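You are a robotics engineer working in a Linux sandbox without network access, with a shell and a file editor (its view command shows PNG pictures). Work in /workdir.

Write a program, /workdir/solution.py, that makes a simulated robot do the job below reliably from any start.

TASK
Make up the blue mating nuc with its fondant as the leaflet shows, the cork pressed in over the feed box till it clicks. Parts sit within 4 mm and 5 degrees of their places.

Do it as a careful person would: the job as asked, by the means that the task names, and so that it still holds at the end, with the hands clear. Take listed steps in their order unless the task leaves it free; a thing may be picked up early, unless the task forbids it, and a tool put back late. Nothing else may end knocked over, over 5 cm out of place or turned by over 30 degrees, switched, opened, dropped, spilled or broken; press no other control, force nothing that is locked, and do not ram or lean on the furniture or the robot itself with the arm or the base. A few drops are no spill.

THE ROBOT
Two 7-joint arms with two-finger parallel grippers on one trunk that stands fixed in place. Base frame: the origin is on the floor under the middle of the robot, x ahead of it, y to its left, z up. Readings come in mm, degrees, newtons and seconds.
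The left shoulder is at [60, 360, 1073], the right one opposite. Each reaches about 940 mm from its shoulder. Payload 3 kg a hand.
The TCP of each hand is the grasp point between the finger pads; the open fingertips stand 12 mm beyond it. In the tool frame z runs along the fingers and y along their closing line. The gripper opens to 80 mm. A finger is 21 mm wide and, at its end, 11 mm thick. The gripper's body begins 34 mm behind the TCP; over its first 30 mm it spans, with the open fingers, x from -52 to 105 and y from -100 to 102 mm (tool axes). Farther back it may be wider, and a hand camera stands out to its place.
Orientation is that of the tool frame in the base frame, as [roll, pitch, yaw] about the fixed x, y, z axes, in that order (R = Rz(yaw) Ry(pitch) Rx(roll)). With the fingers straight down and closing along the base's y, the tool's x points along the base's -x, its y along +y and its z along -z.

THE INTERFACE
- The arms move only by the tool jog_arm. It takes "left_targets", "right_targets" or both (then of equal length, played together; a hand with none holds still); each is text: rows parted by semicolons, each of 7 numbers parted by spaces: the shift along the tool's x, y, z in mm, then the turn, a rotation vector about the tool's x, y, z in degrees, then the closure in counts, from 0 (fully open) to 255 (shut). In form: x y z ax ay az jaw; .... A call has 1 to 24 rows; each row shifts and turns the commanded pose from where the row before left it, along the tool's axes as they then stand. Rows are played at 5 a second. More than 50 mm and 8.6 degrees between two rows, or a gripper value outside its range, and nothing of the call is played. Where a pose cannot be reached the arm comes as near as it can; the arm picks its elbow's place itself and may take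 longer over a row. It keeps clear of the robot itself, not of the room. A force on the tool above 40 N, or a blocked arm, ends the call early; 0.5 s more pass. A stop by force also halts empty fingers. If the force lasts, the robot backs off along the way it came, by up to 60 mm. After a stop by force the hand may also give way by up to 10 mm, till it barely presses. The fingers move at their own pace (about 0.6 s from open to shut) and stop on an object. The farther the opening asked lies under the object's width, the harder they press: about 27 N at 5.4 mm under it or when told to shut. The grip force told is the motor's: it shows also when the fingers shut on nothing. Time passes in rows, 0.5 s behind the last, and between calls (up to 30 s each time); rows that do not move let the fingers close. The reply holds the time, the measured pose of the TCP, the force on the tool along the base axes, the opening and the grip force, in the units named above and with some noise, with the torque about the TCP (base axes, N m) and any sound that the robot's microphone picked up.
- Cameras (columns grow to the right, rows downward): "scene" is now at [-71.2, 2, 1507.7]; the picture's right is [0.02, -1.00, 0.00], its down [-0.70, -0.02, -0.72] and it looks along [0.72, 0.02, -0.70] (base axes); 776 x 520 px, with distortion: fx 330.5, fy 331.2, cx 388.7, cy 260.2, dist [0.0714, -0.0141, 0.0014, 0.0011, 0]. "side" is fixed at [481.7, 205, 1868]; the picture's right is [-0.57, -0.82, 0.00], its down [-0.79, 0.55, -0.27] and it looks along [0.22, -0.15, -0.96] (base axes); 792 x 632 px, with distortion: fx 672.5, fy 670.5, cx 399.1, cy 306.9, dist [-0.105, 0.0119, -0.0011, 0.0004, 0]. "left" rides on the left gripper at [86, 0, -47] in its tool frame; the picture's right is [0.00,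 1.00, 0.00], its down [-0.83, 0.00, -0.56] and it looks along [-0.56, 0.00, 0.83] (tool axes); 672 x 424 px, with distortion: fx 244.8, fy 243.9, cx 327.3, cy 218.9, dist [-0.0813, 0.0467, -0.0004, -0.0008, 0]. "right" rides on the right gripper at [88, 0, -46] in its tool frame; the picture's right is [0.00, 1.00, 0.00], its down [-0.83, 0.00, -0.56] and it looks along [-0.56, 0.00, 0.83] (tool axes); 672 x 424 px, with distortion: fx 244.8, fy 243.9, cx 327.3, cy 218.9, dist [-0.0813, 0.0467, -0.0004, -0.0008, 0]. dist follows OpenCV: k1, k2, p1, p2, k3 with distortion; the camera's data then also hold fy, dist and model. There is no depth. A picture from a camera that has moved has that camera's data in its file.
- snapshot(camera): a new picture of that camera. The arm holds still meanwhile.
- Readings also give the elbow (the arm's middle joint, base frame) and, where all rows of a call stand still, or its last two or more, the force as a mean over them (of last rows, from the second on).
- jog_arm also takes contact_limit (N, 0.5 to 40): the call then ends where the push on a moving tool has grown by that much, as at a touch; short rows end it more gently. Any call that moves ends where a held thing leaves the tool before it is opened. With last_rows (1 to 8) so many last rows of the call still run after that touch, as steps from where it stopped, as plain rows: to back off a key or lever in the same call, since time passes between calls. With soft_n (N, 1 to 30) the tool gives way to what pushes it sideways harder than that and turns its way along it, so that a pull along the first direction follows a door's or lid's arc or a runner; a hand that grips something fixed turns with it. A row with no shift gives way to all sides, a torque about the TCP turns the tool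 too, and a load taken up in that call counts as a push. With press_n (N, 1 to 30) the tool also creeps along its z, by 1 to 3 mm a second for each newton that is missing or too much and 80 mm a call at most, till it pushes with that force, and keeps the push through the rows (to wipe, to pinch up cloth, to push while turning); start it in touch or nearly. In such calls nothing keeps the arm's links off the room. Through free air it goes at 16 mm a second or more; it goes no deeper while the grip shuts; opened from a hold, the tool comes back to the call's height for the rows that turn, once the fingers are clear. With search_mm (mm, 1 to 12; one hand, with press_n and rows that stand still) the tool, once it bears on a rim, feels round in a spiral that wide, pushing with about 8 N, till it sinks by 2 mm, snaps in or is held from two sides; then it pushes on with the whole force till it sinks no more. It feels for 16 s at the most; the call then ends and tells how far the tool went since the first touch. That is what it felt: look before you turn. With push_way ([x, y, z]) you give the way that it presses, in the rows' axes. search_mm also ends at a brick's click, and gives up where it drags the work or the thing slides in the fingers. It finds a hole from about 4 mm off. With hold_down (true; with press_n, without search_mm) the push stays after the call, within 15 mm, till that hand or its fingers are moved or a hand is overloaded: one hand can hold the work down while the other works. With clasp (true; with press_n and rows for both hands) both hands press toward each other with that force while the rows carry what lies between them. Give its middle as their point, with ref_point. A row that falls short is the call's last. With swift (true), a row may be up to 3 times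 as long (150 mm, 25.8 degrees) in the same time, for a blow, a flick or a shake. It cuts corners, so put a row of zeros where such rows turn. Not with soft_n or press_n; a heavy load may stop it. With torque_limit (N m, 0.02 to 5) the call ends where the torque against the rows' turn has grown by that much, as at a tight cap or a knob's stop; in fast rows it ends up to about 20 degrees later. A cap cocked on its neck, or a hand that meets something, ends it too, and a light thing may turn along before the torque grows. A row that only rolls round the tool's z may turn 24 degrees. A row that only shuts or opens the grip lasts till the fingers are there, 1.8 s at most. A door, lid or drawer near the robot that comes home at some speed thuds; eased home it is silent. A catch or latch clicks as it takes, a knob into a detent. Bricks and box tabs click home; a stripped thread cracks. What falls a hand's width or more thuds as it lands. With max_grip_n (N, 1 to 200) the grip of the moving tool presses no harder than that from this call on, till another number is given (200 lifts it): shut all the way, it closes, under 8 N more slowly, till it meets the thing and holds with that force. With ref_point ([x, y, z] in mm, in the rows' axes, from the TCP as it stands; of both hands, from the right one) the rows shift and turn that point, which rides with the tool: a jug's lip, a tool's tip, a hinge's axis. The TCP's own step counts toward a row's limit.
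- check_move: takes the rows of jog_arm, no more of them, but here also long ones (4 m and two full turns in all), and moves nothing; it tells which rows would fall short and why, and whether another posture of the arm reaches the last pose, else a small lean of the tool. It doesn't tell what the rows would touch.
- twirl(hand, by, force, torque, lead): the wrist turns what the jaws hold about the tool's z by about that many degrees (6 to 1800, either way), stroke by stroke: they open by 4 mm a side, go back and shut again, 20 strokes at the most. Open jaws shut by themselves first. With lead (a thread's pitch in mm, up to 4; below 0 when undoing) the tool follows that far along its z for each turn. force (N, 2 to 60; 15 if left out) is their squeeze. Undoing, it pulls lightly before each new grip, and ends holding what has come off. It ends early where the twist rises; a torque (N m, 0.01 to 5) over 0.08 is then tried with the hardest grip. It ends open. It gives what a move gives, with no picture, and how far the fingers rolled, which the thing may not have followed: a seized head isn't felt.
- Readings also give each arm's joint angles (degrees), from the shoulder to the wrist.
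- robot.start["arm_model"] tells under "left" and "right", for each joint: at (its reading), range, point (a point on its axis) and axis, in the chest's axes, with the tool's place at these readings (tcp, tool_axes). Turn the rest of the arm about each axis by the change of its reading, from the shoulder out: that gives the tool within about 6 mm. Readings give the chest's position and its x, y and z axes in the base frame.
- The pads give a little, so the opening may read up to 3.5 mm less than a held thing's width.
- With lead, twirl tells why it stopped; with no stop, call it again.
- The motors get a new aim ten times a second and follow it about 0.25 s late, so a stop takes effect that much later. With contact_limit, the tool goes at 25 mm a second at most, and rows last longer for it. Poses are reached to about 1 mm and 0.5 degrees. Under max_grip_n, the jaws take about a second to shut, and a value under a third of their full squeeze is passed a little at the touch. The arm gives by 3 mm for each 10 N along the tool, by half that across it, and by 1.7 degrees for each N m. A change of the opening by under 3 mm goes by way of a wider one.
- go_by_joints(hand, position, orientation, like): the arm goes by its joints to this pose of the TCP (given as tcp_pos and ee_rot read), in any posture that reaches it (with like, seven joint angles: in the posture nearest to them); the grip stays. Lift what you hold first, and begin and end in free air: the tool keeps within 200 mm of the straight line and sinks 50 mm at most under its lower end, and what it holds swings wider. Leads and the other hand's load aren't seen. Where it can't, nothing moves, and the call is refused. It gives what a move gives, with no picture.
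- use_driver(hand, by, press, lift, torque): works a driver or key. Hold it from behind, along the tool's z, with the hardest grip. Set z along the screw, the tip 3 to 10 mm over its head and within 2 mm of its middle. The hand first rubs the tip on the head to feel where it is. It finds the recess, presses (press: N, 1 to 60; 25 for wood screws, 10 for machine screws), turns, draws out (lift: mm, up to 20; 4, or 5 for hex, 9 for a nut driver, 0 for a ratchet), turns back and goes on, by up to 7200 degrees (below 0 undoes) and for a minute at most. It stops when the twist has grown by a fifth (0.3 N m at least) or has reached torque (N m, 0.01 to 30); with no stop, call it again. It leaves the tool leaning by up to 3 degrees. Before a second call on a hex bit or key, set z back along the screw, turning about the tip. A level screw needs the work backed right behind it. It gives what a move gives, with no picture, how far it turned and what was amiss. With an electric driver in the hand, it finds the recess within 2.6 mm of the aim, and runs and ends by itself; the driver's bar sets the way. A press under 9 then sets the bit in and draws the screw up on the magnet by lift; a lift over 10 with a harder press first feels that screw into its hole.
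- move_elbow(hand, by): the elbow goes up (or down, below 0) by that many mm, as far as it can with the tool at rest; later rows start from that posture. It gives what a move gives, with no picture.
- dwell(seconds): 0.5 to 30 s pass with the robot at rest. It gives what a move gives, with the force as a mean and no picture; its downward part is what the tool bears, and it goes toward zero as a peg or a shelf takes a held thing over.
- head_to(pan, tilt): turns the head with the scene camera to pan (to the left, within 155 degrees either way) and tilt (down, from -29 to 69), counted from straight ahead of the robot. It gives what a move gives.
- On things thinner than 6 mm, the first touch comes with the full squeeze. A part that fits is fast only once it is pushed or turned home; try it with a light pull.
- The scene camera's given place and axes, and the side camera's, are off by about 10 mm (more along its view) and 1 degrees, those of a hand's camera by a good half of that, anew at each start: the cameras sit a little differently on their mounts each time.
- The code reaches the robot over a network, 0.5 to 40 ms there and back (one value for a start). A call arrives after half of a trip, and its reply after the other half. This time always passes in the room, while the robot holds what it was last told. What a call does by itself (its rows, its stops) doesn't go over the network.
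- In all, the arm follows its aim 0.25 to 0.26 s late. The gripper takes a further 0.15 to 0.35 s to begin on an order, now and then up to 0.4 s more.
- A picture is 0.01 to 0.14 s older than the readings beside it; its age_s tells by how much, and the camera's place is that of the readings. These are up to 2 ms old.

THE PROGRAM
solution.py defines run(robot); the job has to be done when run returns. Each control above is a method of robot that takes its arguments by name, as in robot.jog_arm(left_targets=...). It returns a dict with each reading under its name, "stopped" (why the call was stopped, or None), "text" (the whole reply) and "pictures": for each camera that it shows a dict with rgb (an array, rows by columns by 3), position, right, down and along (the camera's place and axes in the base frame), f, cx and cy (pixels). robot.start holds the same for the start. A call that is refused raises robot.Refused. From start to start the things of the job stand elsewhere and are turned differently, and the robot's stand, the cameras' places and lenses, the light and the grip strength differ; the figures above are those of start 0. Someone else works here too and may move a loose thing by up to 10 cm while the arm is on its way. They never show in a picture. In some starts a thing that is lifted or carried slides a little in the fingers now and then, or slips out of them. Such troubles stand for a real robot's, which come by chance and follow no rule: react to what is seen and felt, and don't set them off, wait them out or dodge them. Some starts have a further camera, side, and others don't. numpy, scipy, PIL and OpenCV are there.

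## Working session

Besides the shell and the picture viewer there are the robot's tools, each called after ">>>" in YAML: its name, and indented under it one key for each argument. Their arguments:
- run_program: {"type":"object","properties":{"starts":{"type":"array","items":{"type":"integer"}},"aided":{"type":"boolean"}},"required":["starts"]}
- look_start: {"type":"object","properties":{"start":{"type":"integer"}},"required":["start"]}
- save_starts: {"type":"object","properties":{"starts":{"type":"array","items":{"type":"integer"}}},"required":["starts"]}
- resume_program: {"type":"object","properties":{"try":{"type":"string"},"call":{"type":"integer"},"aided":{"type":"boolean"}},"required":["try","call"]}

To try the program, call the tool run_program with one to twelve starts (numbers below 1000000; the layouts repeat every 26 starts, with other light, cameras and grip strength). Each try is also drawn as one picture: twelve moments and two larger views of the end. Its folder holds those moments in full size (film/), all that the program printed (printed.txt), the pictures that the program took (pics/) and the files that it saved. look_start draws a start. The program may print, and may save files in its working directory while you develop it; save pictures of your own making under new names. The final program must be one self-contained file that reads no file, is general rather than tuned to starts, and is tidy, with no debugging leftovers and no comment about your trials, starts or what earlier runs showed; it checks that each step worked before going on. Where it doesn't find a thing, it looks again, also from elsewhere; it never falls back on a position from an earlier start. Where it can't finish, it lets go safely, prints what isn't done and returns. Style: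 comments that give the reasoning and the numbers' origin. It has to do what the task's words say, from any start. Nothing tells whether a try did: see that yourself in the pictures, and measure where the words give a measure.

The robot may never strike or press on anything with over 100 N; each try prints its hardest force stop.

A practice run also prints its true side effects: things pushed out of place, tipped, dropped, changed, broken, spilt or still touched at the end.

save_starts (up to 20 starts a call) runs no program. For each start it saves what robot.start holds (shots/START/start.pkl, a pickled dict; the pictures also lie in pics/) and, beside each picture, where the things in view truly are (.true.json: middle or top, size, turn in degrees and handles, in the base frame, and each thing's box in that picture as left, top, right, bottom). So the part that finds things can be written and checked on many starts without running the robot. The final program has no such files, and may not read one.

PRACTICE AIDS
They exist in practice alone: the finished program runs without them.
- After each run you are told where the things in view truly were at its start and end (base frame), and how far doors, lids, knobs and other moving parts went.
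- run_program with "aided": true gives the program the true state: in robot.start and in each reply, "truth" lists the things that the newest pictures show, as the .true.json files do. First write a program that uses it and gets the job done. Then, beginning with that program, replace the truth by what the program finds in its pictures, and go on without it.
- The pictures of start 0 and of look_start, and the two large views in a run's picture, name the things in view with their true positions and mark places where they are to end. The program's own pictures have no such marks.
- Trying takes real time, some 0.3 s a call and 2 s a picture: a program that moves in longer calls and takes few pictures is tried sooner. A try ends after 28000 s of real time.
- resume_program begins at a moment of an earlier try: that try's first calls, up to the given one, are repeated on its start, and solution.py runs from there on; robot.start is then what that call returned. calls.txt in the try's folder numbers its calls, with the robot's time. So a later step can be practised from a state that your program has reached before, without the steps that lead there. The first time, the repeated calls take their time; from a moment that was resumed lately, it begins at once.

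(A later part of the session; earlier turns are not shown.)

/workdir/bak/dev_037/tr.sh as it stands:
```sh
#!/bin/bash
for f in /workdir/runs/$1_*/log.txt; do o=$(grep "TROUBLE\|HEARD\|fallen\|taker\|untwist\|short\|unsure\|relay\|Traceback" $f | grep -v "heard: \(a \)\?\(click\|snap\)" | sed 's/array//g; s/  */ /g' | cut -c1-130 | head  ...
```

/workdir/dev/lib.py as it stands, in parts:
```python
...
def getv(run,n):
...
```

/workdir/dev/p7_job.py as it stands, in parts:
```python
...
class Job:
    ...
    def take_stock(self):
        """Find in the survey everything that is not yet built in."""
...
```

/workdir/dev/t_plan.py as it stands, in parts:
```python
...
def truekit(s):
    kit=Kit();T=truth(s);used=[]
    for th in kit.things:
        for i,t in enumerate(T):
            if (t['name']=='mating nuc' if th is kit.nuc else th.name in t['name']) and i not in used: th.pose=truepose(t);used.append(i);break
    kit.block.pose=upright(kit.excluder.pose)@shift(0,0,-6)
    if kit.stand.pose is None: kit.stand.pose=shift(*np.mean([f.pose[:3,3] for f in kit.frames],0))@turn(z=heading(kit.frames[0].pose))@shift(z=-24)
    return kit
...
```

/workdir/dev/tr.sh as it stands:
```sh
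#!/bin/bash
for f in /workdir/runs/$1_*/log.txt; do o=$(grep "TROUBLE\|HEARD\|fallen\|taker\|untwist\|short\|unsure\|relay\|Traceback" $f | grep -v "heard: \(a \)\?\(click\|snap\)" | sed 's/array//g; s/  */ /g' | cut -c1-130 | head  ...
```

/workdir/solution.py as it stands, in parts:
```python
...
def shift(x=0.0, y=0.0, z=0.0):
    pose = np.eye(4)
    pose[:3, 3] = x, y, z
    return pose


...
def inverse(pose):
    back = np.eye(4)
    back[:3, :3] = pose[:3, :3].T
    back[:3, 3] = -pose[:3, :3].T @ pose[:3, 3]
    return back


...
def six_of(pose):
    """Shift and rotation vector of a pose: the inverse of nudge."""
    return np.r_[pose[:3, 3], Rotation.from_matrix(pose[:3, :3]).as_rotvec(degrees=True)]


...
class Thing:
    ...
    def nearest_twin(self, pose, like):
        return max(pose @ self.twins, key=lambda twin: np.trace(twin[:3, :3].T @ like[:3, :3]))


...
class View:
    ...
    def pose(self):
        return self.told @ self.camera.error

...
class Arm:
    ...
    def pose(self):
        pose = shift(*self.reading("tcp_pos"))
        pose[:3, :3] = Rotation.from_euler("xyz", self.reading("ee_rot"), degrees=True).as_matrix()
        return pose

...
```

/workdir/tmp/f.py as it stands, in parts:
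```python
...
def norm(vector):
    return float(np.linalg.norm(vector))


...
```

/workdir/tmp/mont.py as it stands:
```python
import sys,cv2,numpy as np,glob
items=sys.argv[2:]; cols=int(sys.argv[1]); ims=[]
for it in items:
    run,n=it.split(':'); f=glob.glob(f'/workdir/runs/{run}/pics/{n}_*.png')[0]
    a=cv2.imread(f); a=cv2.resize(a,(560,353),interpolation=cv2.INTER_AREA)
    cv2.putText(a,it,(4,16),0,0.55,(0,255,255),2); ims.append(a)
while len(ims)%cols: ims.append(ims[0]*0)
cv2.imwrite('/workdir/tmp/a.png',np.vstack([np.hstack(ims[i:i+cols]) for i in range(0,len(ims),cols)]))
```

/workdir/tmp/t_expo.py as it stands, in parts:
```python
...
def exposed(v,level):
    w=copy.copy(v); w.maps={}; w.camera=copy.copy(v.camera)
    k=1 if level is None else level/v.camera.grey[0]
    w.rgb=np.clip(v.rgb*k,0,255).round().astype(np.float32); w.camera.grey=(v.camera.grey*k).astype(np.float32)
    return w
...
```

>>> run_program:
  starts: [273,276,277,279,280,281,283,284,285,286,287,288]

```text
start 273: the program ran to its end; ended at 608 s after 388 calls; force stops 0; side effects: none; picture: runs/054_start273/film.png
truly, at the start (base frame, mm): mating nuc middle [659.0, 56.0, 800.0], turned -87.0 degrees; comb frame middle [625.0, 372.0, 811.0], turned -87.0 degrees; comb frame middle [628.0, 327.0, 811.0], turned -87.0 degrees; comb frame middle [630.0, 282.0, 811.0], turned -87.0 degrees; comb frame middle [633.0, 237.0, 811.0], turned -87.0 degrees; entrance gate middle [816.0, 82.0, 801.0], turned -95.0 degrees; queen excluder middle [812.0, 27.0, 799.0], turned -95.0 degrees; vent screen middle [807.0, -28.0, 780.0], turned -95.0 degrees; feed box middle [608.0, -164.0, 790.0], turned 31.0 degrees; fondant block middle [630.0, -345.0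, 783.0], turned -16.0 degrees; fondant block middle [714.0, -228.0, 783.0], turned -63.0 degrees; inner cover middle [863.0, -238.0, 750.0], turned -102.0 degrees; nuc roof middle [852.0, 292.0, 769.0], turned -95.0 degrees; cork middle [730.0, -355.0, 750.0], turned 75.0 degrees; frame stand middle [629.0, 305.0, 796.0], turned -87.0 degrees; slotted block middle [811.0, 25.0, 753.0], turned -95.0 degrees
truly, at the end (base frame, mm): mating nuc middle [659.0, 56.0, 800.0], turned -87.0 degrees; comb frame middle [655.0, 131.0, 812.0], turned 93.0 degrees; comb frame middle [656.0, 98.0, 812.0], turned -87.0 degrees; comb frame middle [658.0, 65.0, 812.0], turned -87.0 degrees; comb frame middle [660.0, 32.0, 812.0], turned 93.0 degrees; entrance gate middle [653.0, 158.0, 803.0], turned 93.0 degrees; queen excluder middle [662.0, 13.0, 805.0], turned 93.0 degrees; vent screen middle [666.0, -70.0, 824.0], turned -87.0 degrees; feed box middle [664.0, -25.0, 802.0], turned 93.0 degrees; fondant block middle [688.0, -24.0, 799.0], turned 93.0 degrees; fondant block middle [640.0, -25.0, 799.0], turned 93.0 degrees; inner cover middle [659.0, 45.0, 870.0], turned -87.0 degrees; nuc roof middle [660.0, 43.0, 880.0], turned -87.0 degrees; cork middle [664.0, -25.0, 869.0], turned 28.0 degrees; comb honey pack middle [655.0, 720.0, 749.0], turned -85.0 degrees; brown gift box right inner wall middle [690.0, 853.0, 741.0], turned to -0.0 degrees (shut 90.0, open 0.0)
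truly, parts that move: brown gift box right inner wall turns from 90 (shut) to 0 (open) degrees: -0 at the start, -0 to -0 on the way, -0 at the end
The nuc is made up.

start 276: the program ran to its end; ended at 676 s after 435 calls; force stops 0; side effects: none; picture: runs/054_start276/film.png
truly, at the start (base frame, mm): mating nuc middle [649.0, 66.0, 800.0], turned -89.0 degrees; comb frame middle [657.0, 423.0, 811.0], turned -88.0 degrees; comb frame middle [659.0, 378.0, 811.0], turned -88.0 degrees; comb frame middle [660.0, 333.0, 811.0], turned -88.0 degrees; comb frame middle [662.0, 288.0, 811.0], turned -88.0 degrees; entrance gate middle [827.0, 95.0, 801.0], turned -86.0 degrees; queen excluder middle [831.0, 40.0, 799.0], turned -86.0 degrees; vent screen middle [835.0, -16.0, 780.0], turned -86.0 degrees; feed box middle [597.0, -184.0, 790.0], turned -97.0 degrees; fondant block middle [599.0, -287.0, 783.0], turned -41.0 degrees; fondant block middle [705.0, -183.0, 783.0], turned 64.0 degrees; inner cover middle [839.0, -257.0, 750.0], turned -87.0 degrees; nuc roof middle [838.0, 291.0, 769.0], turned -88.0 degrees; cork middle [719.0, -338.0, 750.0], turned -145.0 degrees; frame stand middle [660.0, 356.0, 796.0], turned -88.0 degrees
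truly, at the end (base frame, mm): mating nuc middle [649.0, 66.0, 800.0], turned -89.0 degrees; comb frame middle [648.0, 75.0, 812.0], turned 91.0 degrees; comb frame middle [647.0, 141.0, 812.0], turned -89.0 degrees; comb frame middle [648.0, 108.0, 812.0], turned 91.0 degrees; comb frame middle [648.0, 41.0, 812.0], turned -89.0 degrees; entrance gate middle [647.0, 167.0, 803.0], turned 91.0 degrees; queen excluder middle [650.0, 22.0, 805.0], turned 91.0 degrees; vent screen middle [651.0, -60.0, 824.0], turned 91.0 degrees; feed box middle [650.0, -16.0, 802.0], turned -90.0 degrees; fondant block middle [627.0, -17.0, 799.0], turned 90.0 degrees; fondant block middle [673.0, -14.0, 799.0], turned 91.0 degrees; inner cover middle [648.0, 54.0, 870.0], turned -89.0 degrees; nuc roof middle [648.0, 55.0, 880.0], turned -89.0 degrees; cork middle [649.0, -16.0, 869.0], turned 166.0 degrees; comb honey pack middle [655.0, 720.0, 749.0], turned -85.0 degrees; brown gift box right inner wall middle [690.0, 853.0, 741.0], turned to -0.0 degrees (shut 90.0, open 0.0)
truly, parts that move: brown gift box right inner wall turns from 90 (shut) to 0 (open) degrees: -0 at the start, -0 to -0 on the way, -0 at the end
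The nuc is made up.

start 277: the program ran to its end; ended at 631 s after 383 calls; force stops 0; side effects: none; picture: runs/054_start277/film.png
truly, at the start (base frame, mm): mating nuc middle [628.0, 28.0, 800.0], turned -80.0 degrees; comb frame middle [643.0, 379.0, 811.0], turned -96.0 degrees; comb frame middle [638.0, 334.0, 811.0], turned -96.0 degrees; comb frame middle [633.0, 290.0, 811.0], turned -96.0 degrees; comb frame middle [628.0, 245.0, 811.0], turned -96.0 degrees; entrance gate middle [811.0, 70.0, 801.0], turned -101.0 degrees; queen excluder middle [800.0, 16.0, 799.0], turned -101.0 degrees; vent screen middle [789.0, -38.0, 780.0], turned -101.0 degrees; feed box middle [665.0, -197.0, 790.0], turned -100.0 degrees; fondant block middle [693.0, -308.0, 783.0], turned -101.0 degrees; fondant block middle [783.0, -420.0, 783.0], turned 169.0 degrees; inner cover middle [836.0, -222.0, 750.0], turned -88.0 degrees; nuc roof middle [826.0, 274.0, 769.0], turned -94.0 degrees; cork middle [686.0, -428.0, 750.0], turned 38.0 degrees; frame stand middle [635.0, 312.0, 796.0], turned -96.0 degrees
truly, at the end (base frame, mm): mating nuc middle [628.0, 28.0, 800.0], turned -80.0 degrees; comb frame middle [615.0, 102.0, 812.0], turned -80.0 degrees; comb frame middle [620.0, 69.0, 812.0], turned -80.0 degrees; comb frame middle [632.0, 4.0, 812.0], turned 100.0 degrees; comb frame middle [626.0, 36.0, 812.0], turned 100.0 degrees; entrance gate middle [610.0, 128.0, 803.0], turned -80.0 degrees; queen excluder middle [636.0, -16.0, 805.0], turned -80.0 degrees; vent screen middle [649.0, -97.0, 824.0], turned 100.0 degrees; feed box middle [642.0, -52.0, 802.0], turned 100.0 degrees; fondant block middle [618.0, -58.0, 799.0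], turned -80.0 degrees; fondant block middle [666.0, -48.0, 799.0], turned -80.0 degrees; inner cover middle [631.0, 16.0, 870.0], turned -80.0 degrees; nuc roof middle [629.0, 16.0, 880.0], turned -80.0 degrees; cork middle [643.0, -52.0, 869.0], turned -63.0 degrees; comb honey pack middle [655.0, 720.0, 749.0], turned -85.0 degrees; brown gift box right inner wall middle [690.0, 853.0, 741.0], turned to -0.0 degrees (shut 90.0, open 0.0)
truly, parts that move: brown gift box right inner wall turns from 90 (shut) to 0 (open) degrees: -0 at the start, -0 to -0 on the way, -0 at the end
The nuc is made up.

start 279: the program ran to its end; ended at 641 s after 410 calls; force stops 0; side effects: none; picture: runs/054_start279/film.png
truly, at the start (base frame, mm): mating nuc middle [661.0, 53.0, 800.0], turned -88.0 degrees; comb frame middle [650.0, 416.0, 811.0], turned -100.0 degrees; comb frame middle [643.0, 372.0, 811.0], turned -100.0 degrees; comb frame middle [635.0, 328.0, 811.0], turned -100.0 degrees; comb frame middle [627.0, 283.0, 811.0], turned -100.0 degrees; entrance gate middle [819.0, 60.0, 801.0], turned -89.0 degrees; queen excluder middle [821.0, 5.0, 799.0], turned -89.0 degrees; vent screen middle [822.0, -51.0, 780.0], turned -89.0 degrees; feed box middle [615.0, -162.0, 790.0], turned -104.0 degrees; fondant block middle [661.0, -257.0, 783.0], turned 14.0 degrees; fondant block middle [675.0, -383.0, 783.0], turned -28.0 degrees; inner cover middle [823.0, -273.0, 750.0], turned -92.0 degrees; nuc roof middle [844.0, 259.0, 769.0], turned -88.0 degrees; cork middle [597.0, -352.0, 750.0], turned 78.0 degrees; frame stand middle [639.0, 350.0, 796.0], turned -100.0 degrees; slotted block middle [821.0, 3.0, 753.0], turned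 -89.0 degrees
truly, at the end (base frame, mm): mating nuc middle [662.0, 52.0, 800.0], turned -87.0 degrees; comb frame middle [659.0, 95.0, 812.0], turned -87.0 degrees; comb frame middle [658.0, 128.0, 812.0], turned -87.0 degrees; comb frame middle [661.0, 61.0, 812.0], turned 93.0 degrees; comb frame middle [664.0, 28.0, 812.0], turned 93.0 degrees; entrance gate middle [656.0, 154.0, 803.0], turned 93.0 degrees; queen excluder middle [666.0, 8.0, 805.0], turned -87.0 degrees; vent screen middle [668.0, -73.0, 824.0], turned -87.0 degrees; feed box middle [667.0, -28.0, 802.0], turned 93.0 degrees; fondant block middle [644.0, -32.0, 799.0], turned 93.0 degrees; fondant block middle [690.0, -27.0, 799.0], turned 93.0 degrees; inner cover middle [663.0, 39.0, 870.0], turned -87.0 degrees; nuc roof middle [662.0, 40.0, 880.0], turned -87.0 degrees; cork middle [667.0, -30.0, 869.0], turned 81.0 degrees; comb honey pack middle [655.0, 720.0, 749.0], turned -85.0 degrees; brown gift box right inner wall middle [690.0, 853.0, 741.0], turned to -0.0 degrees (shut 90.0, open 0.0)
truly, parts that move: brown gift box right inner wall turns from 90 (shut) to 0 (open) degrees: -0 at the start, -0 to -0 on the way, -0 at the end
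The nuc is made up.

start 280: the program ran to its end; ended at 708 s after 436 calls; force stops 0; side effects: none; picture: runs/054_start280/film.png
truly, at the start (base frame, mm): mating nuc middle [658.0, 20.0, 800.0], turned -89.0 degrees; comb frame middle [644.0, 341.0, 811.0], turned -83.0 degrees; comb frame middle [649.0, 296.0, 811.0], turned -83.0 degrees; comb frame middle [654.0, 251.0, 811.0], turned -83.0 degrees; comb frame middle [659.0, 207.0, 811.0], turned -83.0 degrees; entrance gate middle [803.0, 81.0, 801.0], turned -64.0 degrees; queen excluder middle [827.0, 31.0, 799.0], turned -64.0 degrees; vent screen middle [852.0, -19.0, 780.0], turned -64.0 degrees; feed box middle [610.0, -238.0, 790.0], turned -4.0 degrees; fondant block middle [600.0, -361.0, 783.0], turned 169.0 degrees; fondant block middle [737.0, -235.0, 783.0], turned 15.0 degrees; inner cover middle [875.0, -222.0, 750.0], turned -81.0 degrees; nuc roof middle [849.0, 328.0, 769.0], turned -88.0 degrees; cork middle [718.0, -422.0, 750.0], turned 120.0 degrees; frame stand middle [652.0, 274.0, 796.0], turned -83.0 degrees
truly, at the end (base frame, mm): mating nuc middle [658.0, 19.0, 800.0], turned -89.0 degrees; comb frame middle [657.0, 61.0, 812.0], turned -89.0 degrees; comb frame middle [658.0, 28.0, 812.0], turned -89.0 degrees; comb frame middle [659.0, -5.0, 812.0], turned 91.0 degrees; comb frame middle [656.0, 94.0, 812.0], turned 91.0 degrees; entrance gate middle [656.0, 121.0, 803.0], turned -89.0 degrees; queen excluder middle [657.0, -25.0, 805.0], turned -89.0 degrees; vent screen middle [660.0, -107.0, 824.0], turned -89.0 degrees; feed box middle [660.0, -60.0, 802.0], turned 91.0 degrees; fondant block middle [682.0, -61.0, 799.0], turned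 -90.0 degrees; fondant block middle [635.0, -61.0, 799.0], turned 91.0 degrees; inner cover middle [658.0, 8.0, 870.0], turned -90.0 degrees; nuc roof middle [657.0, 8.0, 880.0], turned -90.0 degrees; cork middle [658.0, -62.0, 869.0], turned 169.0 degrees; comb honey pack middle [655.0, 720.0, 749.0], turned -85.0 degrees; brown gift box right inner wall middle [690.0, 853.0, 741.0], turned to -0.0 degrees (shut 90.0, open 0.0)
truly, parts that move: brown gift box right inner wall turns from 90 (shut) to 0 (open) degrees: -0 at the start, -0 to -0 on the way, -0 at the end
The nuc is made up.

start 281: the program ran to its end; ended at 580 s after 364 calls; force stops 0; side effects: none; picture: runs/054_start281/film.png
truly, at the start (base frame, mm): mating nuc middle [650.0, 62.0, 800.0], turned -94.0 degrees; comb frame middle [629.0, 421.0, 811.0], turned -76.0 degrees; comb frame middle [640.0, 378.0, 811.0], turned -76.0 degrees; comb frame middle [650.0, 334.0, 811.0], turned -76.0 degrees; comb frame middle [661.0, 290.0, 811.0], turned -76.0 degrees; entrance gate middle [816.0, 77.0, 801.0], turned -67.0 degrees; queen excluder middle [837.0, 26.0, 799.0], turned -67.0 degrees; vent screen middle [859.0, -25.0, 780.0], turned -67.0 degrees; feed box middle [619.0, -175.0, 790.0], turned -167.0 degrees; fondant block middle [735.0, -422.0, 783.0], turned 165.0 degrees; fondant block middle [716.0, -215.0, 783.0], turned -114.0 degrees; inner cover middle [832.0, -234.0, 750.0], turned -90.0 degrees; nuc roof middle [839.0, 292.0, 769.0], turned -90.0 degrees; cork middle [606.0, -307.0, 750.0], turned 24.0 degrees; frame stand middle [645.0, 356.0, 796.0], turned -76.0 degrees; slotted block middle [838.0, 24.0, 753.0], turned -67.0 degrees
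truly, at the end (base frame, mm): mating nuc middle [650.0, 61.0, 800.0], turned -94.0 degrees; comb frame middle [650.0, 71.0, 812.0], turned -94.0 degrees; comb frame middle [654.0, 103.0, 812.0], turned 86.0 degrees; comb frame middle [655.0, 136.0, 812.0], turned -94.0 degrees; comb frame middle [648.0, 38.0, 812.0], turned -94.0 degrees; entrance gate middle [658.0, 164.0, 803.0], turned 86.0 degrees; queen excluder middle [646.0, 18.0, 805.0], turned -94.0 degrees; vent screen middle [640.0, -65.0, 824.0], turned -94.0 degrees; feed box middle [643.0, -20.0, 802.0], turned -94.0 degrees; fondant block middle [621.0, -19.0, 799.0], turned -94.0 degrees; fondant block middle [667.0, -23.0, 799.0], turned -95.0 degrees; inner cover middle [648.0, 49.0, 870.0], turned -94.0 degrees; nuc roof middle [649.0, 49.0, 880.0], turned -94.0 degrees; cork middle [643.0, -21.0, 869.0], turned -90.0 degrees; comb honey pack middle [655.0, 720.0, 749.0], turned -85.0 degrees; brown gift box right inner wall middle [690.0, 853.0, 741.0], turned to -0.0 degrees (shut 90.0, open 0.0)
truly, parts that move: brown gift box right inner wall turns from 90 (shut) to 0 (open) degrees: -0 at the start, -0 to -0 on the way, -0 at the end
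The nuc is made up.

start 283: the program ran to its end; ended at 585 s after 366 calls; force stops 0; side effects: none; picture: runs/054_start283/film.png
truly, at the start (base frame, mm): mating nuc middle [645.0, -32.0, 800.0], turned -92.0 degrees; comb frame middle [651.0, 291.0, 811.0], turned -86.0 degrees; comb frame middle [654.0, 246.0, 811.0], turned -86.0 degrees; comb frame middle [658.0, 202.0, 811.0], turned -86.0 degrees; comb frame middle [661.0, 157.0, 811.0], turned -86.0 degrees; entrance gate middle [841.0, -1.0, 801.0], turned -104.0 degrees; queen excluder middle [828.0, -54.0, 799.0], turned -104.0 degrees; vent screen middle [815.0, -108.0, 780.0], turned -104.0 degrees; feed box middle [616.0, -255.0, 790.0], turned 25.0 degrees; fondant block middle [728.0, -304.0, 783.0], turned 29.0 degrees; fondant block middle [611.0, -384.0, 783.0], turned -44.0 degrees; inner cover middle [852.0, -376.0, 750.0], turned 92.0 degrees; nuc roof middle [845.0, 216.0, 769.0], turned -83.0 degrees; cork middle [723.0, -519.0, 750.0], turned -19.0 degrees; frame stand middle [656.0, 224.0, 796.0], turned -86.0 degrees; slotted block middle [828.0, -56.0, 753.0], turned -104.0 degrees
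truly, at the end (base frame, mm): mating nuc middle [645.0, -32.0, 800.0], turned -92.0 degrees; comb frame middle [644.0, -57.0, 812.0], turned 88.0 degrees; comb frame middle [645.0, -23.0, 812.0], turned -92.0 degrees; comb frame middle [648.0, 42.0, 812.0], turned -92.0 degrees; comb frame middle [648.0, 9.0, 812.0], turned 88.0 degrees; entrance gate middle [650.0, 70.0, 803.0], turned -92.0 degrees; queen excluder middle [645.0, -77.0, 805.0], turned -92.0 degrees; vent screen middle [641.0, -158.0, 824.0], turned -92.0 degrees; feed box middle [643.0, -114.0, 802.0], turned 88.0 degrees; fondant block middle [618.0, -113.0, 799.0], turned 88.0 degrees; fondant block middle [666.0, -113.0, 799.0], turned 88.0 degrees; inner cover middle [645.0, -44.0, 870.0], turned -92.0 degrees; nuc roof middle [646.0, -45.0, 880.0], turned -92.0 degrees; cork middle [642.0, -114.0, 869.0], turned -131.0 degrees; comb honey pack middle [655.0, 620.0, 749.0], turned -85.0 degrees; brown gift box right inner wall middle [690.0, 753.0, 741.0], turned to -0.0 degrees (shut 90.0, open 0.0)
truly, parts that move: brown gift box right inner wall turns from 90 (shut) to 0 (open) degrees: -0 at the start, -0 to -0 on the way, -0 at the end
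The nuc is made up.

start 284: the program ran to its end; ended at 608 s after 372 calls; force stops 0; side effects: none; picture: runs/054_start284/film.png
truly, at the start (base frame, mm): mating nuc middle [625.0, 152.0, 800.0], turned -91.0 degrees; comb frame middle [634.0, 500.0, 811.0], turned -79.0 degrees; comb frame middle [642.0, 455.0, 811.0], turned -79.0 degrees; comb frame middle [651.0, 411.0, 811.0], turned -79.0 degrees; comb frame middle [660.0, 367.0, 811.0], turned -79.0 degrees; entrance gate middle [801.0, 144.0, 801.0], turned -93.0 degrees; queen excluder middle [798.0, 89.0, 799.0], turned -93.0 degrees; vent screen middle [795.0, 34.0, 780.0], turned -93.0 degrees; feed box middle [654.0, -56.0, 790.0], turned -81.0 degrees; fondant block middle [592.0, -172.0, 783.0], turned 40.0 degrees; fondant block middle [684.0, -154.0, 783.0], turned 18.0 degrees; inner cover middle [840.0, -176.0, 750.0], turned 71.0 degrees; nuc roof middle [868.0, 328.0, 769.0], turned -87.0 degrees; cork middle [670.0, -226.0, 750.0], turned -2.0 degrees; frame stand middle [647.0, 433.0, 796.0], turned -79.0 degrees; slotted block middle [798.0, 87.0, 753.0], turned -93.0 degrees
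truly, at the end (base frame, mm): mating nuc middle [624.0, 151.0, 800.0], turned -91.0 degrees; comb frame middle [623.0, 128.0, 812.0], turned 89.0 degrees; comb frame middle [624.0, 160.0, 812.0], turned -91.0 degrees; comb frame middle [624.0, 193.0, 812.0], turned -91.0 degrees; comb frame middle [626.0, 226.0, 812.0], turned -91.0 degrees; entrance gate middle [625.0, 253.0, 803.0], turned -91.0 degrees; queen excluder middle [623.0, 108.0, 805.0], turned 89.0 degrees; vent screen middle [622.0, 25.0, 824.0], turned -91.0 degrees; feed box middle [623.0, 70.0, 802.0], turned -91.0 degrees; fondant block middle [599.0, 70.0, 799.0], turned 90.0 degrees; fondant block middle [647.0, 70.0, 799.0], turned 90.0 degrees; inner cover middle [624.0, 139.0, 870.0], turned -91.0 degrees; nuc roof middle [624.0, 138.0, 880.0], turned -91.0 degrees; cork middle [622.0, 69.0, 869.0], turned -114.0 degrees; comb honey pack middle [655.0, 820.0, 749.0], turned -85.0 degrees; frame stand middle [647.0, 433.0, 796.0], turned -79.0 degrees
The nuc is made up.

start 285: the program ran to its end; ended at 623 s after 409 calls; force stops 0; side effects: none; picture: runs/054_start285/film.png
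truly, at the start (base frame, mm): mating nuc middle [632.0, 57.0, 800.0], turned -87.0 degrees; comb frame middle [625.0, 411.0, 811.0], turned -93.0 degrees; comb frame middle [623.0, 366.0, 811.0], turned -93.0 degrees; comb frame middle [620.0, 321.0, 811.0], turned -93.0 degrees; comb frame middle [618.0, 277.0, 811.0], turned -93.0 degrees; entrance gate middle [828.0, 93.0, 801.0], turned -68.0 degrees; queen excluder middle [848.0, 42.0, 799.0], turned -68.0 degrees; vent screen middle [869.0, -10.0, 780.0], turned -68.0 degrees; feed box middle [677.0, -416.0, 790.0], turned -145.0 degrees; fondant block middle [600.0, -279.0, 783.0], turned -34.0 degrees; fondant block middle [686.0, -263.0, 783.0], turned 89.0 degrees; inner cover middle [843.0, -214.0, 750.0], turned -82.0 degrees; nuc roof middle [820.0, 314.0, 769.0], turned -90.0 degrees; cork middle [686.0, -150.0, 750.0], turned -13.0 degrees; frame stand middle [622.0, 344.0, 796.0], turned -93.0 degrees
truly, at the end (base frame, mm): mating nuc middle [632.0, 56.0, 800.0], turned -87.0 degrees; comb frame middle [630.0, 99.0, 812.0], turned 94.0 degrees; comb frame middle [628.0, 131.0, 812.0], turned -86.0 degrees; comb frame middle [632.0, 66.0, 812.0], turned -87.0 degrees; comb frame middle [633.0, 32.0, 812.0], turned 93.0 degrees; entrance gate middle [626.0, 158.0, 803.0], turned -87.0 degrees; queen excluder middle [635.0, 13.0, 805.0], turned -87.0 degrees; vent screen middle [640.0, -69.0, 824.0], turned -87.0 degrees; feed box middle [637.0, -25.0, 802.0], turned -86.0 degrees; fondant block middle [661.0, -23.0, 799.0], turned 93.0 degrees; fondant block middle [613.0, -27.0, 799.0], turned 93.0 degrees; inner cover middle [632.0, 45.0, 870.0], turned -87.0 degrees; nuc roof middle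 [632.0, 44.0, 880.0], turned -87.0 degrees; comb honey pack middle [655.0, 720.0, 749.0], turned -85.0 degrees; brown gift box right inner wall middle [690.0, 853.0, 741.0], turned to -0.0 degrees (shut 90.0, open 0.0); brown gift box right wall top middle [690.0, 884.0, 741.0], turned to -0.0 degrees (shut 90.0, open 0.0)
truly, parts that move: brown gift box right inner wall turns from 90 (shut) to 0 (open) degrees: -0 at the start, -0 to -0 on the way, -0 at the end; brown gift box right wall top turns from 90 (shut) to 0 (open) degrees: -0 at the start, -0 to -0 on the way, -0 at the end
The nuc is made up.

start 286: the program ran to its end; ended at 635 s after 394 calls; force stops 0; side effects: none; picture: runs/054_start286/film.png
truly, at the start (base frame, mm): mating nuc middle [648.0, 25.0, 800.0], turned -92.0 degrees; comb frame middle [653.0, 388.0, 811.0], turned -87.0 degrees; comb frame middle [655.0, 343.0, 811.0], turned -87.0 degrees; comb frame middle [657.0, 298.0, 811.0], turned -87.0 degrees; comb frame middle [660.0, 253.0, 811.0], turned -87.0 degrees; entrance gate middle [815.0, 87.0, 801.0], turned -80.0 degrees; queen excluder middle [825.0, 33.0, 799.0], turned -80.0 degrees; vent screen middle [834.0, -22.0, 780.0], turned -80.0 degrees; feed box middle [609.0, -191.0, 790.0], turned -92.0 degrees; fondant block middle [618.0, -368.0, 783.0], turned -164.0 degrees; fondant block middle [645.0, -286.0, 783.0], turned -120.0 degrees; inner cover middle [868.0, -251.0, 750.0], turned 96.0 degrees; nuc roof middle [858.0, 320.0, 769.0], turned 87.0 degrees; cork middle [703.0, -150.0, 750.0], turned -82.0 degrees; frame stand middle [656.0, 320.0, 796.0], turned -87.0 degrees
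truly, at the end (base frame, mm): mating nuc middle [648.0, 25.0, 800.0], turned -92.0 degrees; comb frame middle [650.0, 67.0, 812.0], turned 88.0 degrees; comb frame middle [650.0, 100.0, 812.0], turned 88.0 degrees; comb frame middle [648.0, 0.0, 812.0], turned 89.0 degrees; comb frame middle [649.0, 34.0, 812.0], turned 89.0 degrees; entrance gate middle [651.0, 127.0, 803.0], turned 88.0 degrees; queen excluder middle [648.0, -20.0, 805.0], turned -92.0 degrees; vent screen middle [644.0, -101.0, 824.0], turned 88.0 degrees; feed box middle [646.0, -56.0, 802.0], turned 88.0 degrees; fondant block middle [670.0, -57.0, 799.0], turned -92.0 degrees; fondant block middle [623.0, -54.0, 799.0], turned -92.0 degrees; inner cover middle [647.0, 12.0, 870.0], turned -92.0 degrees; nuc roof middle [648.0, 12.0, 880.0], turned 88.0 degrees; cork middle [645.0, -58.0, 869.0], turned 7.0 degrees; comb honey pack middle [655.0, 720.0, 749.0], turned -85.0 degrees; brown gift box right inner wall middle [690.0, 853.0, 741.0], turned to -0.0 degrees (shut 90.0, open 0.0)
truly, parts that move: brown gift box right inner wall turns from 90 (shut) to 0 (open) degrees: -0 at the start, -0 to -0 on the way, -0 at the end
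The nuc is made up.

start 287: the program ran to its end; ended at 598 s after 370 calls; force stops 0; side effects: none; picture: runs/054_start287/film.png
truly, at the start (base frame, mm): mating nuc middle [644.0, 18.0, 800.0], turned -99.0 degrees; comb frame middle [630.0, 403.0, 811.0], turned -83.0 degrees; comb frame middle [635.0, 358.0, 811.0], turned -83.0 degrees; comb frame middle [641.0, 314.0, 811.0], turned -83.0 degrees; comb frame middle [647.0, 269.0, 811.0], turned -83.0 degrees; entrance gate middle [828.0, 118.0, 801.0], turned -87.0 degrees; queen excluder middle [830.0, 63.0, 799.0], turned -87.0 degrees; vent screen middle [833.0, 8.0, 780.0], turned -87.0 degrees; feed box middle [716.0, -277.0, 790.0], turned 15.0 degrees; fondant block middle [774.0, -409.0, 783.0], turned -121.0 degrees; fondant block middle [704.0, -171.0, 783.0], turned 179.0 degrees; inner cover middle [889.0, -185.0, 750.0], turned -84.0 degrees; nuc roof middle [860.0, 364.0, 769.0], turned -75.0 degrees; cork middle [609.0, -236.0, 750.0], turned -169.0 degrees; frame stand middle [638.0, 336.0, 796.0], turned -83.0 degrees
truly, at the end (base frame, mm): mating nuc middle [644.0, 17.0, 800.0], turned -99.0 degrees; comb frame middle [651.0, 59.0, 812.0], turned -98.0 degrees; comb frame middle [656.0, 92.0, 812.0], turned 82.0 degrees; comb frame middle [646.0, 26.0, 812.0], turned 82.0 degrees; comb frame middle [641.0, -6.0, 812.0], turned 82.0 degrees; entrance gate middle [660.0, 118.0, 803.0], turned -99.0 degrees; queen excluder middle [638.0, -26.0, 805.0], turned 81.0 degrees; vent screen middle [626.0, -107.0, 824.0], turned -99.0 degrees; feed box middle [632.0, -63.0, 802.0], turned -99.0 degrees; fondant block middle [611.0, -59.0, 799.0], turned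 -99.0 degrees; fondant block middle [654.0, -66.0, 799.0], turned 82.0 degrees; inner cover middle [642.0, 6.0, 870.0], turned -99.0 degrees; nuc roof middle [642.0, 5.0, 880.0], turned -99.0 degrees; cork middle [631.0, -63.0, 869.0], turned -166.0 degrees; comb honey pack middle [655.0, 720.0, 749.0], turned -85.0 degrees; brown gift box right inner wall middle [690.0, 853.0, 741.0], turned to -0.0 degrees (shut 90.0, open 0.0)
truly, parts that move: brown gift box right inner wall turns from 90 (shut) to 0 (open) degrees: -0 at the start, -0 to -0 on the way, -0 at the end
The nuc is made up.

start 288: the program ran to its end; ended at 614 s after 397 calls; force stops 0; side effects: none; picture: runs/054_start288/film.png
truly, at the start (base frame, mm): mating nuc middle [645.0, -66.0, 800.0], turned -92.0 degrees; comb frame middle [649.0, 288.0, 811.0], turned -91.0 degrees; comb frame middle [648.0, 243.0, 811.0], turned -91.0 degrees; comb frame middle [647.0, 198.0, 811.0], turned -91.0 degrees; comb frame middle [646.0, 153.0, 811.0], turned -91.0 degrees; entrance gate middle [839.0, -8.0, 801.0], turned -62.0 degrees; queen excluder middle [865.0, -56.0, 799.0], turned -62.0 degrees; vent screen middle [891.0, -106.0, 780.0], turned -62.0 degrees; feed box middle [648.0, -268.0, 790.0], turned -75.0 degrees; fondant block middle [623.0, -356.0, 783.0], turned 179.0 degrees; fondant block middle [642.0, -445.0, 783.0], turned -180.0 degrees; inner cover middle [840.0, -372.0, 750.0], turned -99.0 degrees; nuc roof middle [822.0, 296.0, 769.0], turned 93.0 degrees; cork middle [593.0, -512.0, 750.0], turned -120.0 degrees; frame stand middle [647.0, 221.0, 796.0], turned -91.0 degrees
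truly, at the end (base frame, mm): mating nuc middle [645.0, -66.0, 800.0], turned -93.0 degrees; comb frame middle [644.0, -90.0, 812.0], turned 88.0 degrees; comb frame middle [644.0, -56.0, 812.0], turned 87.0 degrees; comb frame middle [647.0, -24.0, 812.0], turned 87.0 degrees; comb frame middle [648.0, 9.0, 812.0], turned -93.0 degrees; entrance gate middle [649.0, 36.0, 803.0], turned -93.0 degrees; queen excluder middle [643.0, -109.0, 805.0], turned -93.0 degrees; vent screen middle [639.0, -192.0, 824.0], turned -93.0 degrees; feed box middle [641.0, -147.0, 802.0], turned -93.0 degrees; fondant block middle [664.0, -149.0, 799.0], turned -93.0 degrees; fondant block middle [618.0, -146.0, 799.0], turned -93.0 degrees; inner cover middle [643.0, -78.0, 870.0], turned -93.0 degrees; nuc roof middle [644.0, -80.0, 880.0], turned 87.0 degrees; cork middle [640.0, -148.0, 869.0], turned 131.0 degrees; comb honey pack middle [655.0, 620.0, 749.0], turned -85.0 degrees; brown gift box right inner wall middle [690.0, 753.0, 741.0], turned to -0.0 degrees (shut 90.0, open 0.0)
truly, parts that move: brown gift box right inner wall turns from 90 (shut) to 0 (open) degrees: -0 at the start, -0 to -0 on the way, -0 at the end
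The nuc is made up.
```

```bash
cd /workdir && bash dev/tr.sh 054; sed -n '/STEP cork/,$p' runs/054_start285/log.txt | cut -c1-170 | grep -v "^  at\|\[v"; grep -c "click\|snap" runs/054_*/log.txt | tr '\n' ' '
cat > tmp/meas.py <<'EOF'
import numpy as np,sys
names='frame gate excluder vent feedbox fondant cover roof cork'.split()
seats=[[(x,0,812) for x in(-87,-54,-21,12)],[(-114,0,803)],[(32.2,0,805)],[(114,0,824)],[(69.7,0,802)],[(69.7,y,799) for y in(-23.5,23.5)],[(0,0,870)],[(0,0,880)],[(70,0,869)]]
for line in sys.stdin:
    s,t=line.strip().split(':')
    g=[[np.array(p.split(),float) for p in q.split(';')] for q in t.split('|')]
    n=g[0][0];a=np.radians(n[3]);R=np.array([[np.cos(a),-np.sin(a)],[np.sin(a),np.cos(a)]]);o=n[:2]+R@[12,0]
    out=[];ang=0;worst=0
    for nm,ps,ss in zip(names,g[1:],seats):
        d=[min(np.linalg.norm(np.r_[R.T@(p[:2]-o),p[2]]-q) for q in ss) for p in ps]
        if nm!='cork': ang=max(ang,*[abs((p[3]-n[3]+90)%180-90) for p in ps])
        out.append(f'{nm} {max(d):.1f}');worst=max(worst,*d)
    print(s,' '.join(out),f'| worst {worst:.1f} mm, {ang:.0f} deg')
EOF
python3 tmp/meas.py <<'EOF'
273:659 56 800 -87|655 131 812 93;656 98 812 -87;658 65 812 -87;660 32 812 93|653 158 803 93|662 13 805 93|666 -70 824 -87|664 -25 802 93|688 -24 799 93;640 -25 799 93|659 45 870 -87|660 43 880 -87|664 -25 869 0
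276:649 66 800 -89|648 75 812 91;647 141 812 -89;648 108 812 91;648 41 812 -89|647 167 803 91|650 22 805 91|651 -60 824 91|650 -16 802 -90|627 -17 799 90;673 -14 799 91|648 54 870 -89|648 55 880 -89|649 -16 869 0
277:628 28 800 -80|615 102 812 -80;620 69 812 -80;632 4 812 100;626 36 812 100|610 128 803 -80|636 -16 805 -80|649 -97 824 100|642 -52 802 100|618 -58 799 -80;666 -48 799 -80|631 16 870 -80|629 16 880 -80|643 -52 869 0
279:662 52 800 -87|659 95 812 -87;658 128 812 -87;661 61 812 93;664 28 812 93|656 154 803 93|666 8 805 -87|668 -73 824 -87|667 -28 802 93|644 -32 799 93;690 -27 799 93|663 39 870 -87|662 40 880 -87|667 -30 869 0
280:658 19 800 -89|657 61 812 -89;658 28 812 -89;659 -5 812 91;656 94 812 91|656 121 803 -89|657 -25 805 -89|660 -107 824 -89|660 -60 802 91|682 -61 799 -90;635 -61 799 91|658 8 870 -90|657 8 880 -90|658 -62 869 0
281:650 61 800 -94|650 71 812 -94;654 103 812 86;655 136 812 -94;648 38 812 -94|658 164 803 86|646 18 805 -94|640 -65 824 -94|643 -20 802 -94|621 -19 799 -94;667 -23 799 -95|648 49 870 -94|649 49 880 -94|643 -21 869 0
283:645 -32 800 -92|644 -57 812 88;645 -23 812 -92;648 42 812 -92;648 9 812 88|650 70 803 -92|645 -77 805 -92|641 -158 824 -92|643 -114 802 88|618 -113 799 88;666 -113 799 88|645 -44 870 -92|646 -45 880 -92|642 -114 869 0
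284:624 151 800 -91|623 128 812 89;624 160 812 -91;624 193 812 -91;626 226 812 -91|625 253 803 -91|623 108 805 89|622 25 824 -91|623 70 802 -91|599 70 799 90;647 70 799 90|624 139 870 -91|624 138 880 -91|622 69 869 0
285:632 56 800 -87|630 99 812 94;628 131 812 -86;632 66 812 -87;633 32 812 93|626 158 803 -87|635 13 805 -87|640 -69 824 -87|637 -25 802 -86|661 -23 799 93;613 -27 799 93|632 45 870 -87|632 44 880 -87
286:648 25 800 -92|650 67 812 88;650 100 812 88;648 0 812 89;649 34 812 89|651 127 803 88|648 -20 805 -92|644 -101 824 88|646 -56 802 88|670 -57 799 -92;623 -54 799 -92|647 12 870 -92|648 12 880 88|645 -58 869 0
287:644 17 800 -99|651 59 812 -98;656 92 812 82;646 26 812 82;641 -6 812 82|660 118 803 -99|638 -26 805 81|626 -107 824 -99|632 -63 802 -99|611 -59 799 -99;654 -66 799 82|642 6 870 -99|642 5 880 -99|631 -63 869 0
288:645 -66 800 -93|644 -90 812 88;644 -56 812 87;647 -24 812 87;648 9 812 -93|649 36 803 -93|643 -109 805 -93|639 -192 824 -93|641 -147 802 -93|664 -149 799 -93;618 -146 799 -93|643 -78 870 -93|644 -80 880 87|640 -148 869 0
EOF
ls runs/054_start285/pics/*.png | tail -6
```

```text
== /workdir/runs/054_start280/log.txt
TROUBLE feed box the feed box is not where it was t 210.7
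TROUBLE inner cover the part slipped out t 511.1
 fallen (([ 873.4, -217.7, 753. ]), ([ 3.3, -0.9, 99.9])) 0.73
 fallen (([ 875.5, -218.1, 750. ]), ([ 0.4, 0.3, 100. ])) 0.84
== /workdir/runs/054_start284/log.txt
 relay [ 850. -300. 740. 0. 0. 0.]
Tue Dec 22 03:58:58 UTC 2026
STEP cork t 528.2
 plan right [ 687.4 -149.9  759.     0.     0.   105. ] open 49 price 0.0
  see cork [-0.5 -0.5  0. ] 0.98
  see cork [-0.2 -0.1  0. ] 0.92
 grip 32.6 33 44.6 [-0.5, -0.7, -0.9]
 held [0.1 0.1 0.3 0.  0.  0. ] 0.5
  see inner cover [-0.1  0.2  0. ] 0.94
  HEARD 551.1 ['heard: snap'] snap
  STOP right row 3 (right hand): the force on the tool changed by as muc [635.6 -24.3 877.7] goal [636.3 -24.2 876.1] [-0.1, 0.6, 0.2]
  down 0.0 [-0.1 -0.5 -1.1] [-0.1, 0.6, 0.2] 32.6
  fits [91]
 placed [-0.3 -1.  -0.8  0.2  0.1 -0. ] 0.91
STEP inner cover t 553.9
  fits [97 35 30 25]
 placed [-1.2 -0.6  0.  -0.1  0.  -0.5] 0.98
  see inner cover [ 0.9 -0.2 -0. ] 0.87
  see inner cover [-0.5  0.3  0. ] 0.66
 grip 9.5 10 43.8 [0.6, 0.0, 0.4]
  fits [94 40 26 20]
 placed [-0.7 -0.3  0.   0.4 -0.  -0.1] 0.95
STEP roof t 576.0
 plan left [820.8 314.5 790.    0.    0.  -89.6] open 36 price 0.3
  see roof [ 0.7  0.5 -0.4] 1.0
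  see roof [-0.8 -0.   0.1] 0.83
 grip 19.7 20 43.8 [-0.8, -1.5, 0.1]
 held [-0.5  0.7  0.2  0.2  0.1 -0. ] 0.97
  see nuc [-0.6  0.4  0. ] 0.74
  settle 4 [0.1 0.4 0.9] [ 0.1  0.3 -0.2]
  STOP left row 5 (left hand): the force on the tool changed by as much [631.6  44.7 901.4] goal [632.3  44.5 899.6] [0.3, -0.1, -1.5]
  down 0.0 [ 0.  -0.8  0.2] [0.3, -0.1, -1.5] 19.7
  fits [98 42 15 12]
 placed [-0.4  1.  -0.2  0.1 -0.  -0.2] 0.98
runs/054_start273/log.txt:1 runs/054_start276/log.txt:1 runs/054_start277/log.txt:1 runs/054_start279/log.txt:1 runs/054_start280/log.txt:1 runs/054_start281/log.txt:1 runs/054_start283/log.txt:1 runs/054_start284/log.txt:1 runs/054_start285/log.txt:1 runs/054_start286/log.txt:1 runs/054_start287/log.txt:1 runs/054_start288/log.txt:1 273 frame 0.8 gate 0.7 excluder 1.3 vent 0.4 feedbox 0.9 fondant 1.8 cover 1.2 roof 1.1 cork 1.1 | worst 1.8 mm, 0 deg
276 frame 1.7 gate 1.0 excluder 0.3 vent 0.2 feedbox 0.5 fondant 1.6 cover 1.2 roof 1.6 cork 1.4 | worst 1.7 mm, 1 deg
277 frame 1.0 gate 0.5 excluder 0.6 vent 1.3 feedbox 0.5 fondant 1.8 cover 0.9 roof 1.1 cork 1.1 | worst 1.8 mm, 0 deg
279 frame 1.3 gate 0.7 excluder 1.7 vent 1.0 feedbox 1.7 fondant 1.7 cover 1.1 roof 0.6 cork 0.7 | worst 1.7 mm, 0 deg
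280 frame 0.7 gate 0.2 excluder 1.8 vent 0.2 feedbox 2.7 fondant 2.3 cover 1.0 roof 1.6 cork 1.7 | worst 2.7 mm, 1 deg
281 frame 1.2 gate 1.5 excluder 1.4 vent 1.2 feedbox 1.4 fondant 1.1 cover 1.2 roof 0.2 cork 1.3 | worst 1.5 mm, 1 deg
283 frame 1.8 gate 1.4 excluder 1.8 vent 0.4 feedbox 0.9 fondant 1.5 cover 0.4 roof 1.7 cork 0.1 | worst 1.8 mm, 0 deg
284 frame 1.2 gate 0.8 excluder 1.2 vent 0.2 feedbox 0.8 fondant 1.4 cover 0.2 roof 1.0 cork 0.6 | worst 1.4 mm, 1 deg
285 frame 1.1 gate 0.7 excluder 1.3 vent 1.6 feedbox 0.9 fondant 1.9 cover 1.2 roof 0.6 | worst 1.9 mm, 1 deg
286 frame 1.3 gate 0.6 excluder 1.8 vent 0.4 feedbox 1.1 fondant 2.3 cover 1.2 roof 1.1 cork 1.1 | worst 2.3 mm, 1 deg
287 frame 1.0 gate 0.3 excluder 1.1 vent 1.8 feedbox 1.0 fondant 3.2 cover 0.9 roof 0.2 cork 1.0 | worst 3.2 mm, 1 deg
288 frame 1.8 gate 1.3 excluder 1.2 vent 0.6 feedbox 0.6 fondant 0.8 cover 1.4 roof 2.1 cork 0.7 | worst 2.1 mm, 1 deg
runs/054_start285/pics/424_left.png
runs/054_start285/pics/426_left.png
runs/054_start285/pics/435_left.png
runs/054_start285/pics/436_right.png
runs/054_start285/pics/451_left.png
runs/054_start285/pics/452_right.png
```

```bash
cd /workdir && python3 tmp/mont.py 3 054_start285:435 054_start285:436 054_start285:452
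```

```text
(no output)
```

View /workdir/tmp/a.png

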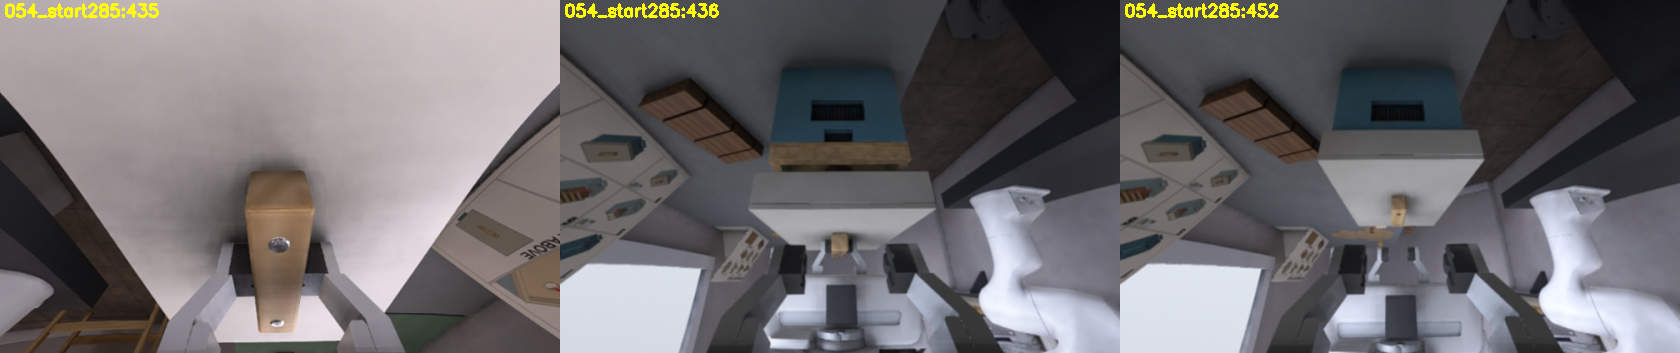

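```bash
cd /workdir && export OMP_NUM_THREADS=1 && python3 dev/final.py && python3 tmp/unused.py solution.py; cp solution.py bak/final_054.py; mkdir -p bak/dev_054 && cp dev/*.py dev/*.sh bak/dev_054/ && cat > tmp/t_stock_expo.py <<'EOF'
__name__='x'
exec(open('/workdir/tmp/t_expo.py').read())
exec(open('dev/t_plan.py').read().split('class Rb')[0].split('\n',2)[2])
exec(open('dev/p7_job.py').read()); show=log
rng=np.random.default_rng(0)
for r in sys.argv[1:]:
  r=r.split('/')[-1]
  for lv in (40,135):
    V,kit,th=getv(r,1)
    V=[exposed(v,lv) for v in V]
    if lv<60:
        for v in V: v.rgb=np.clip(v.rgb+rng.normal(0,1.5,v.rgb.shape),0,255).round().astype(np.float32)
    T=truekit(int(r.split('start')[1])%26); out=[]; t0=time.time()
    for t in kit.things[1:]: t.pose=t.base=None
    job=Job.__new__(Job); job.kit=kit; job.survey=V; job.take_stock()
    for t in kit.things:
        if t.pose is None: out.append(t.name+' NONE'); continue
        d=min((six_of(inverse(u.pose@shift(*t.shape.middle))@t.nearest_twin(t.pose,u.pose)@shift(*t.shape.middle)) for u in T.things if u.name==t.name),key=lambda d:norm(d[:2]))
        if norm(d[:2])>4.5 or (abs(d[5])>4 and t is not kit.cork) or (t.holder and t.base is not t.holder): out.append('%s %s'%(t.name,d[[0,1,5]].round().astype(int)))
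    print(r[-3:],lv,'%.0fs'%(time.time()-t0),'; '.join(out),flush=True)
EOF
timeout 560 python3 tmp/t_stock_expo.py runs/054_start2[78]*
```

```text
2194 lines; longest 128
[]
273 40 9s comb frame NONE; comb frame NONE; comb frame NONE; comb frame NONE; frame stand NONE
273 135 10s fondant block [-1  0 -5]
276 40 8s 
276 135 8s 
277 40 8s 
277 135 9s 
279 40 10s 
279 135 10s 
280 40 11s 
280 135 11s 
281 40 12s 
281 135 11s 
283 40 10s 
283 135 10s 
284 40 16s feed box [-3 -4 -1]; queen excluder NONE; entrance gate NONE; slotted block NONE; vent screen [ 0 -4 -2]; fondant block NONE
284 135 16s nuc [ 23   5 180]; inner cover [-2  6 -1]; feed box [-3 -4 -1]; fondant block NONE
285 40 9s 
285 135 10s 
286 40 10s 
286 135 10s 
287 40 10s 
287 135 11s 
288 40 11s 
288 135 11s 
```

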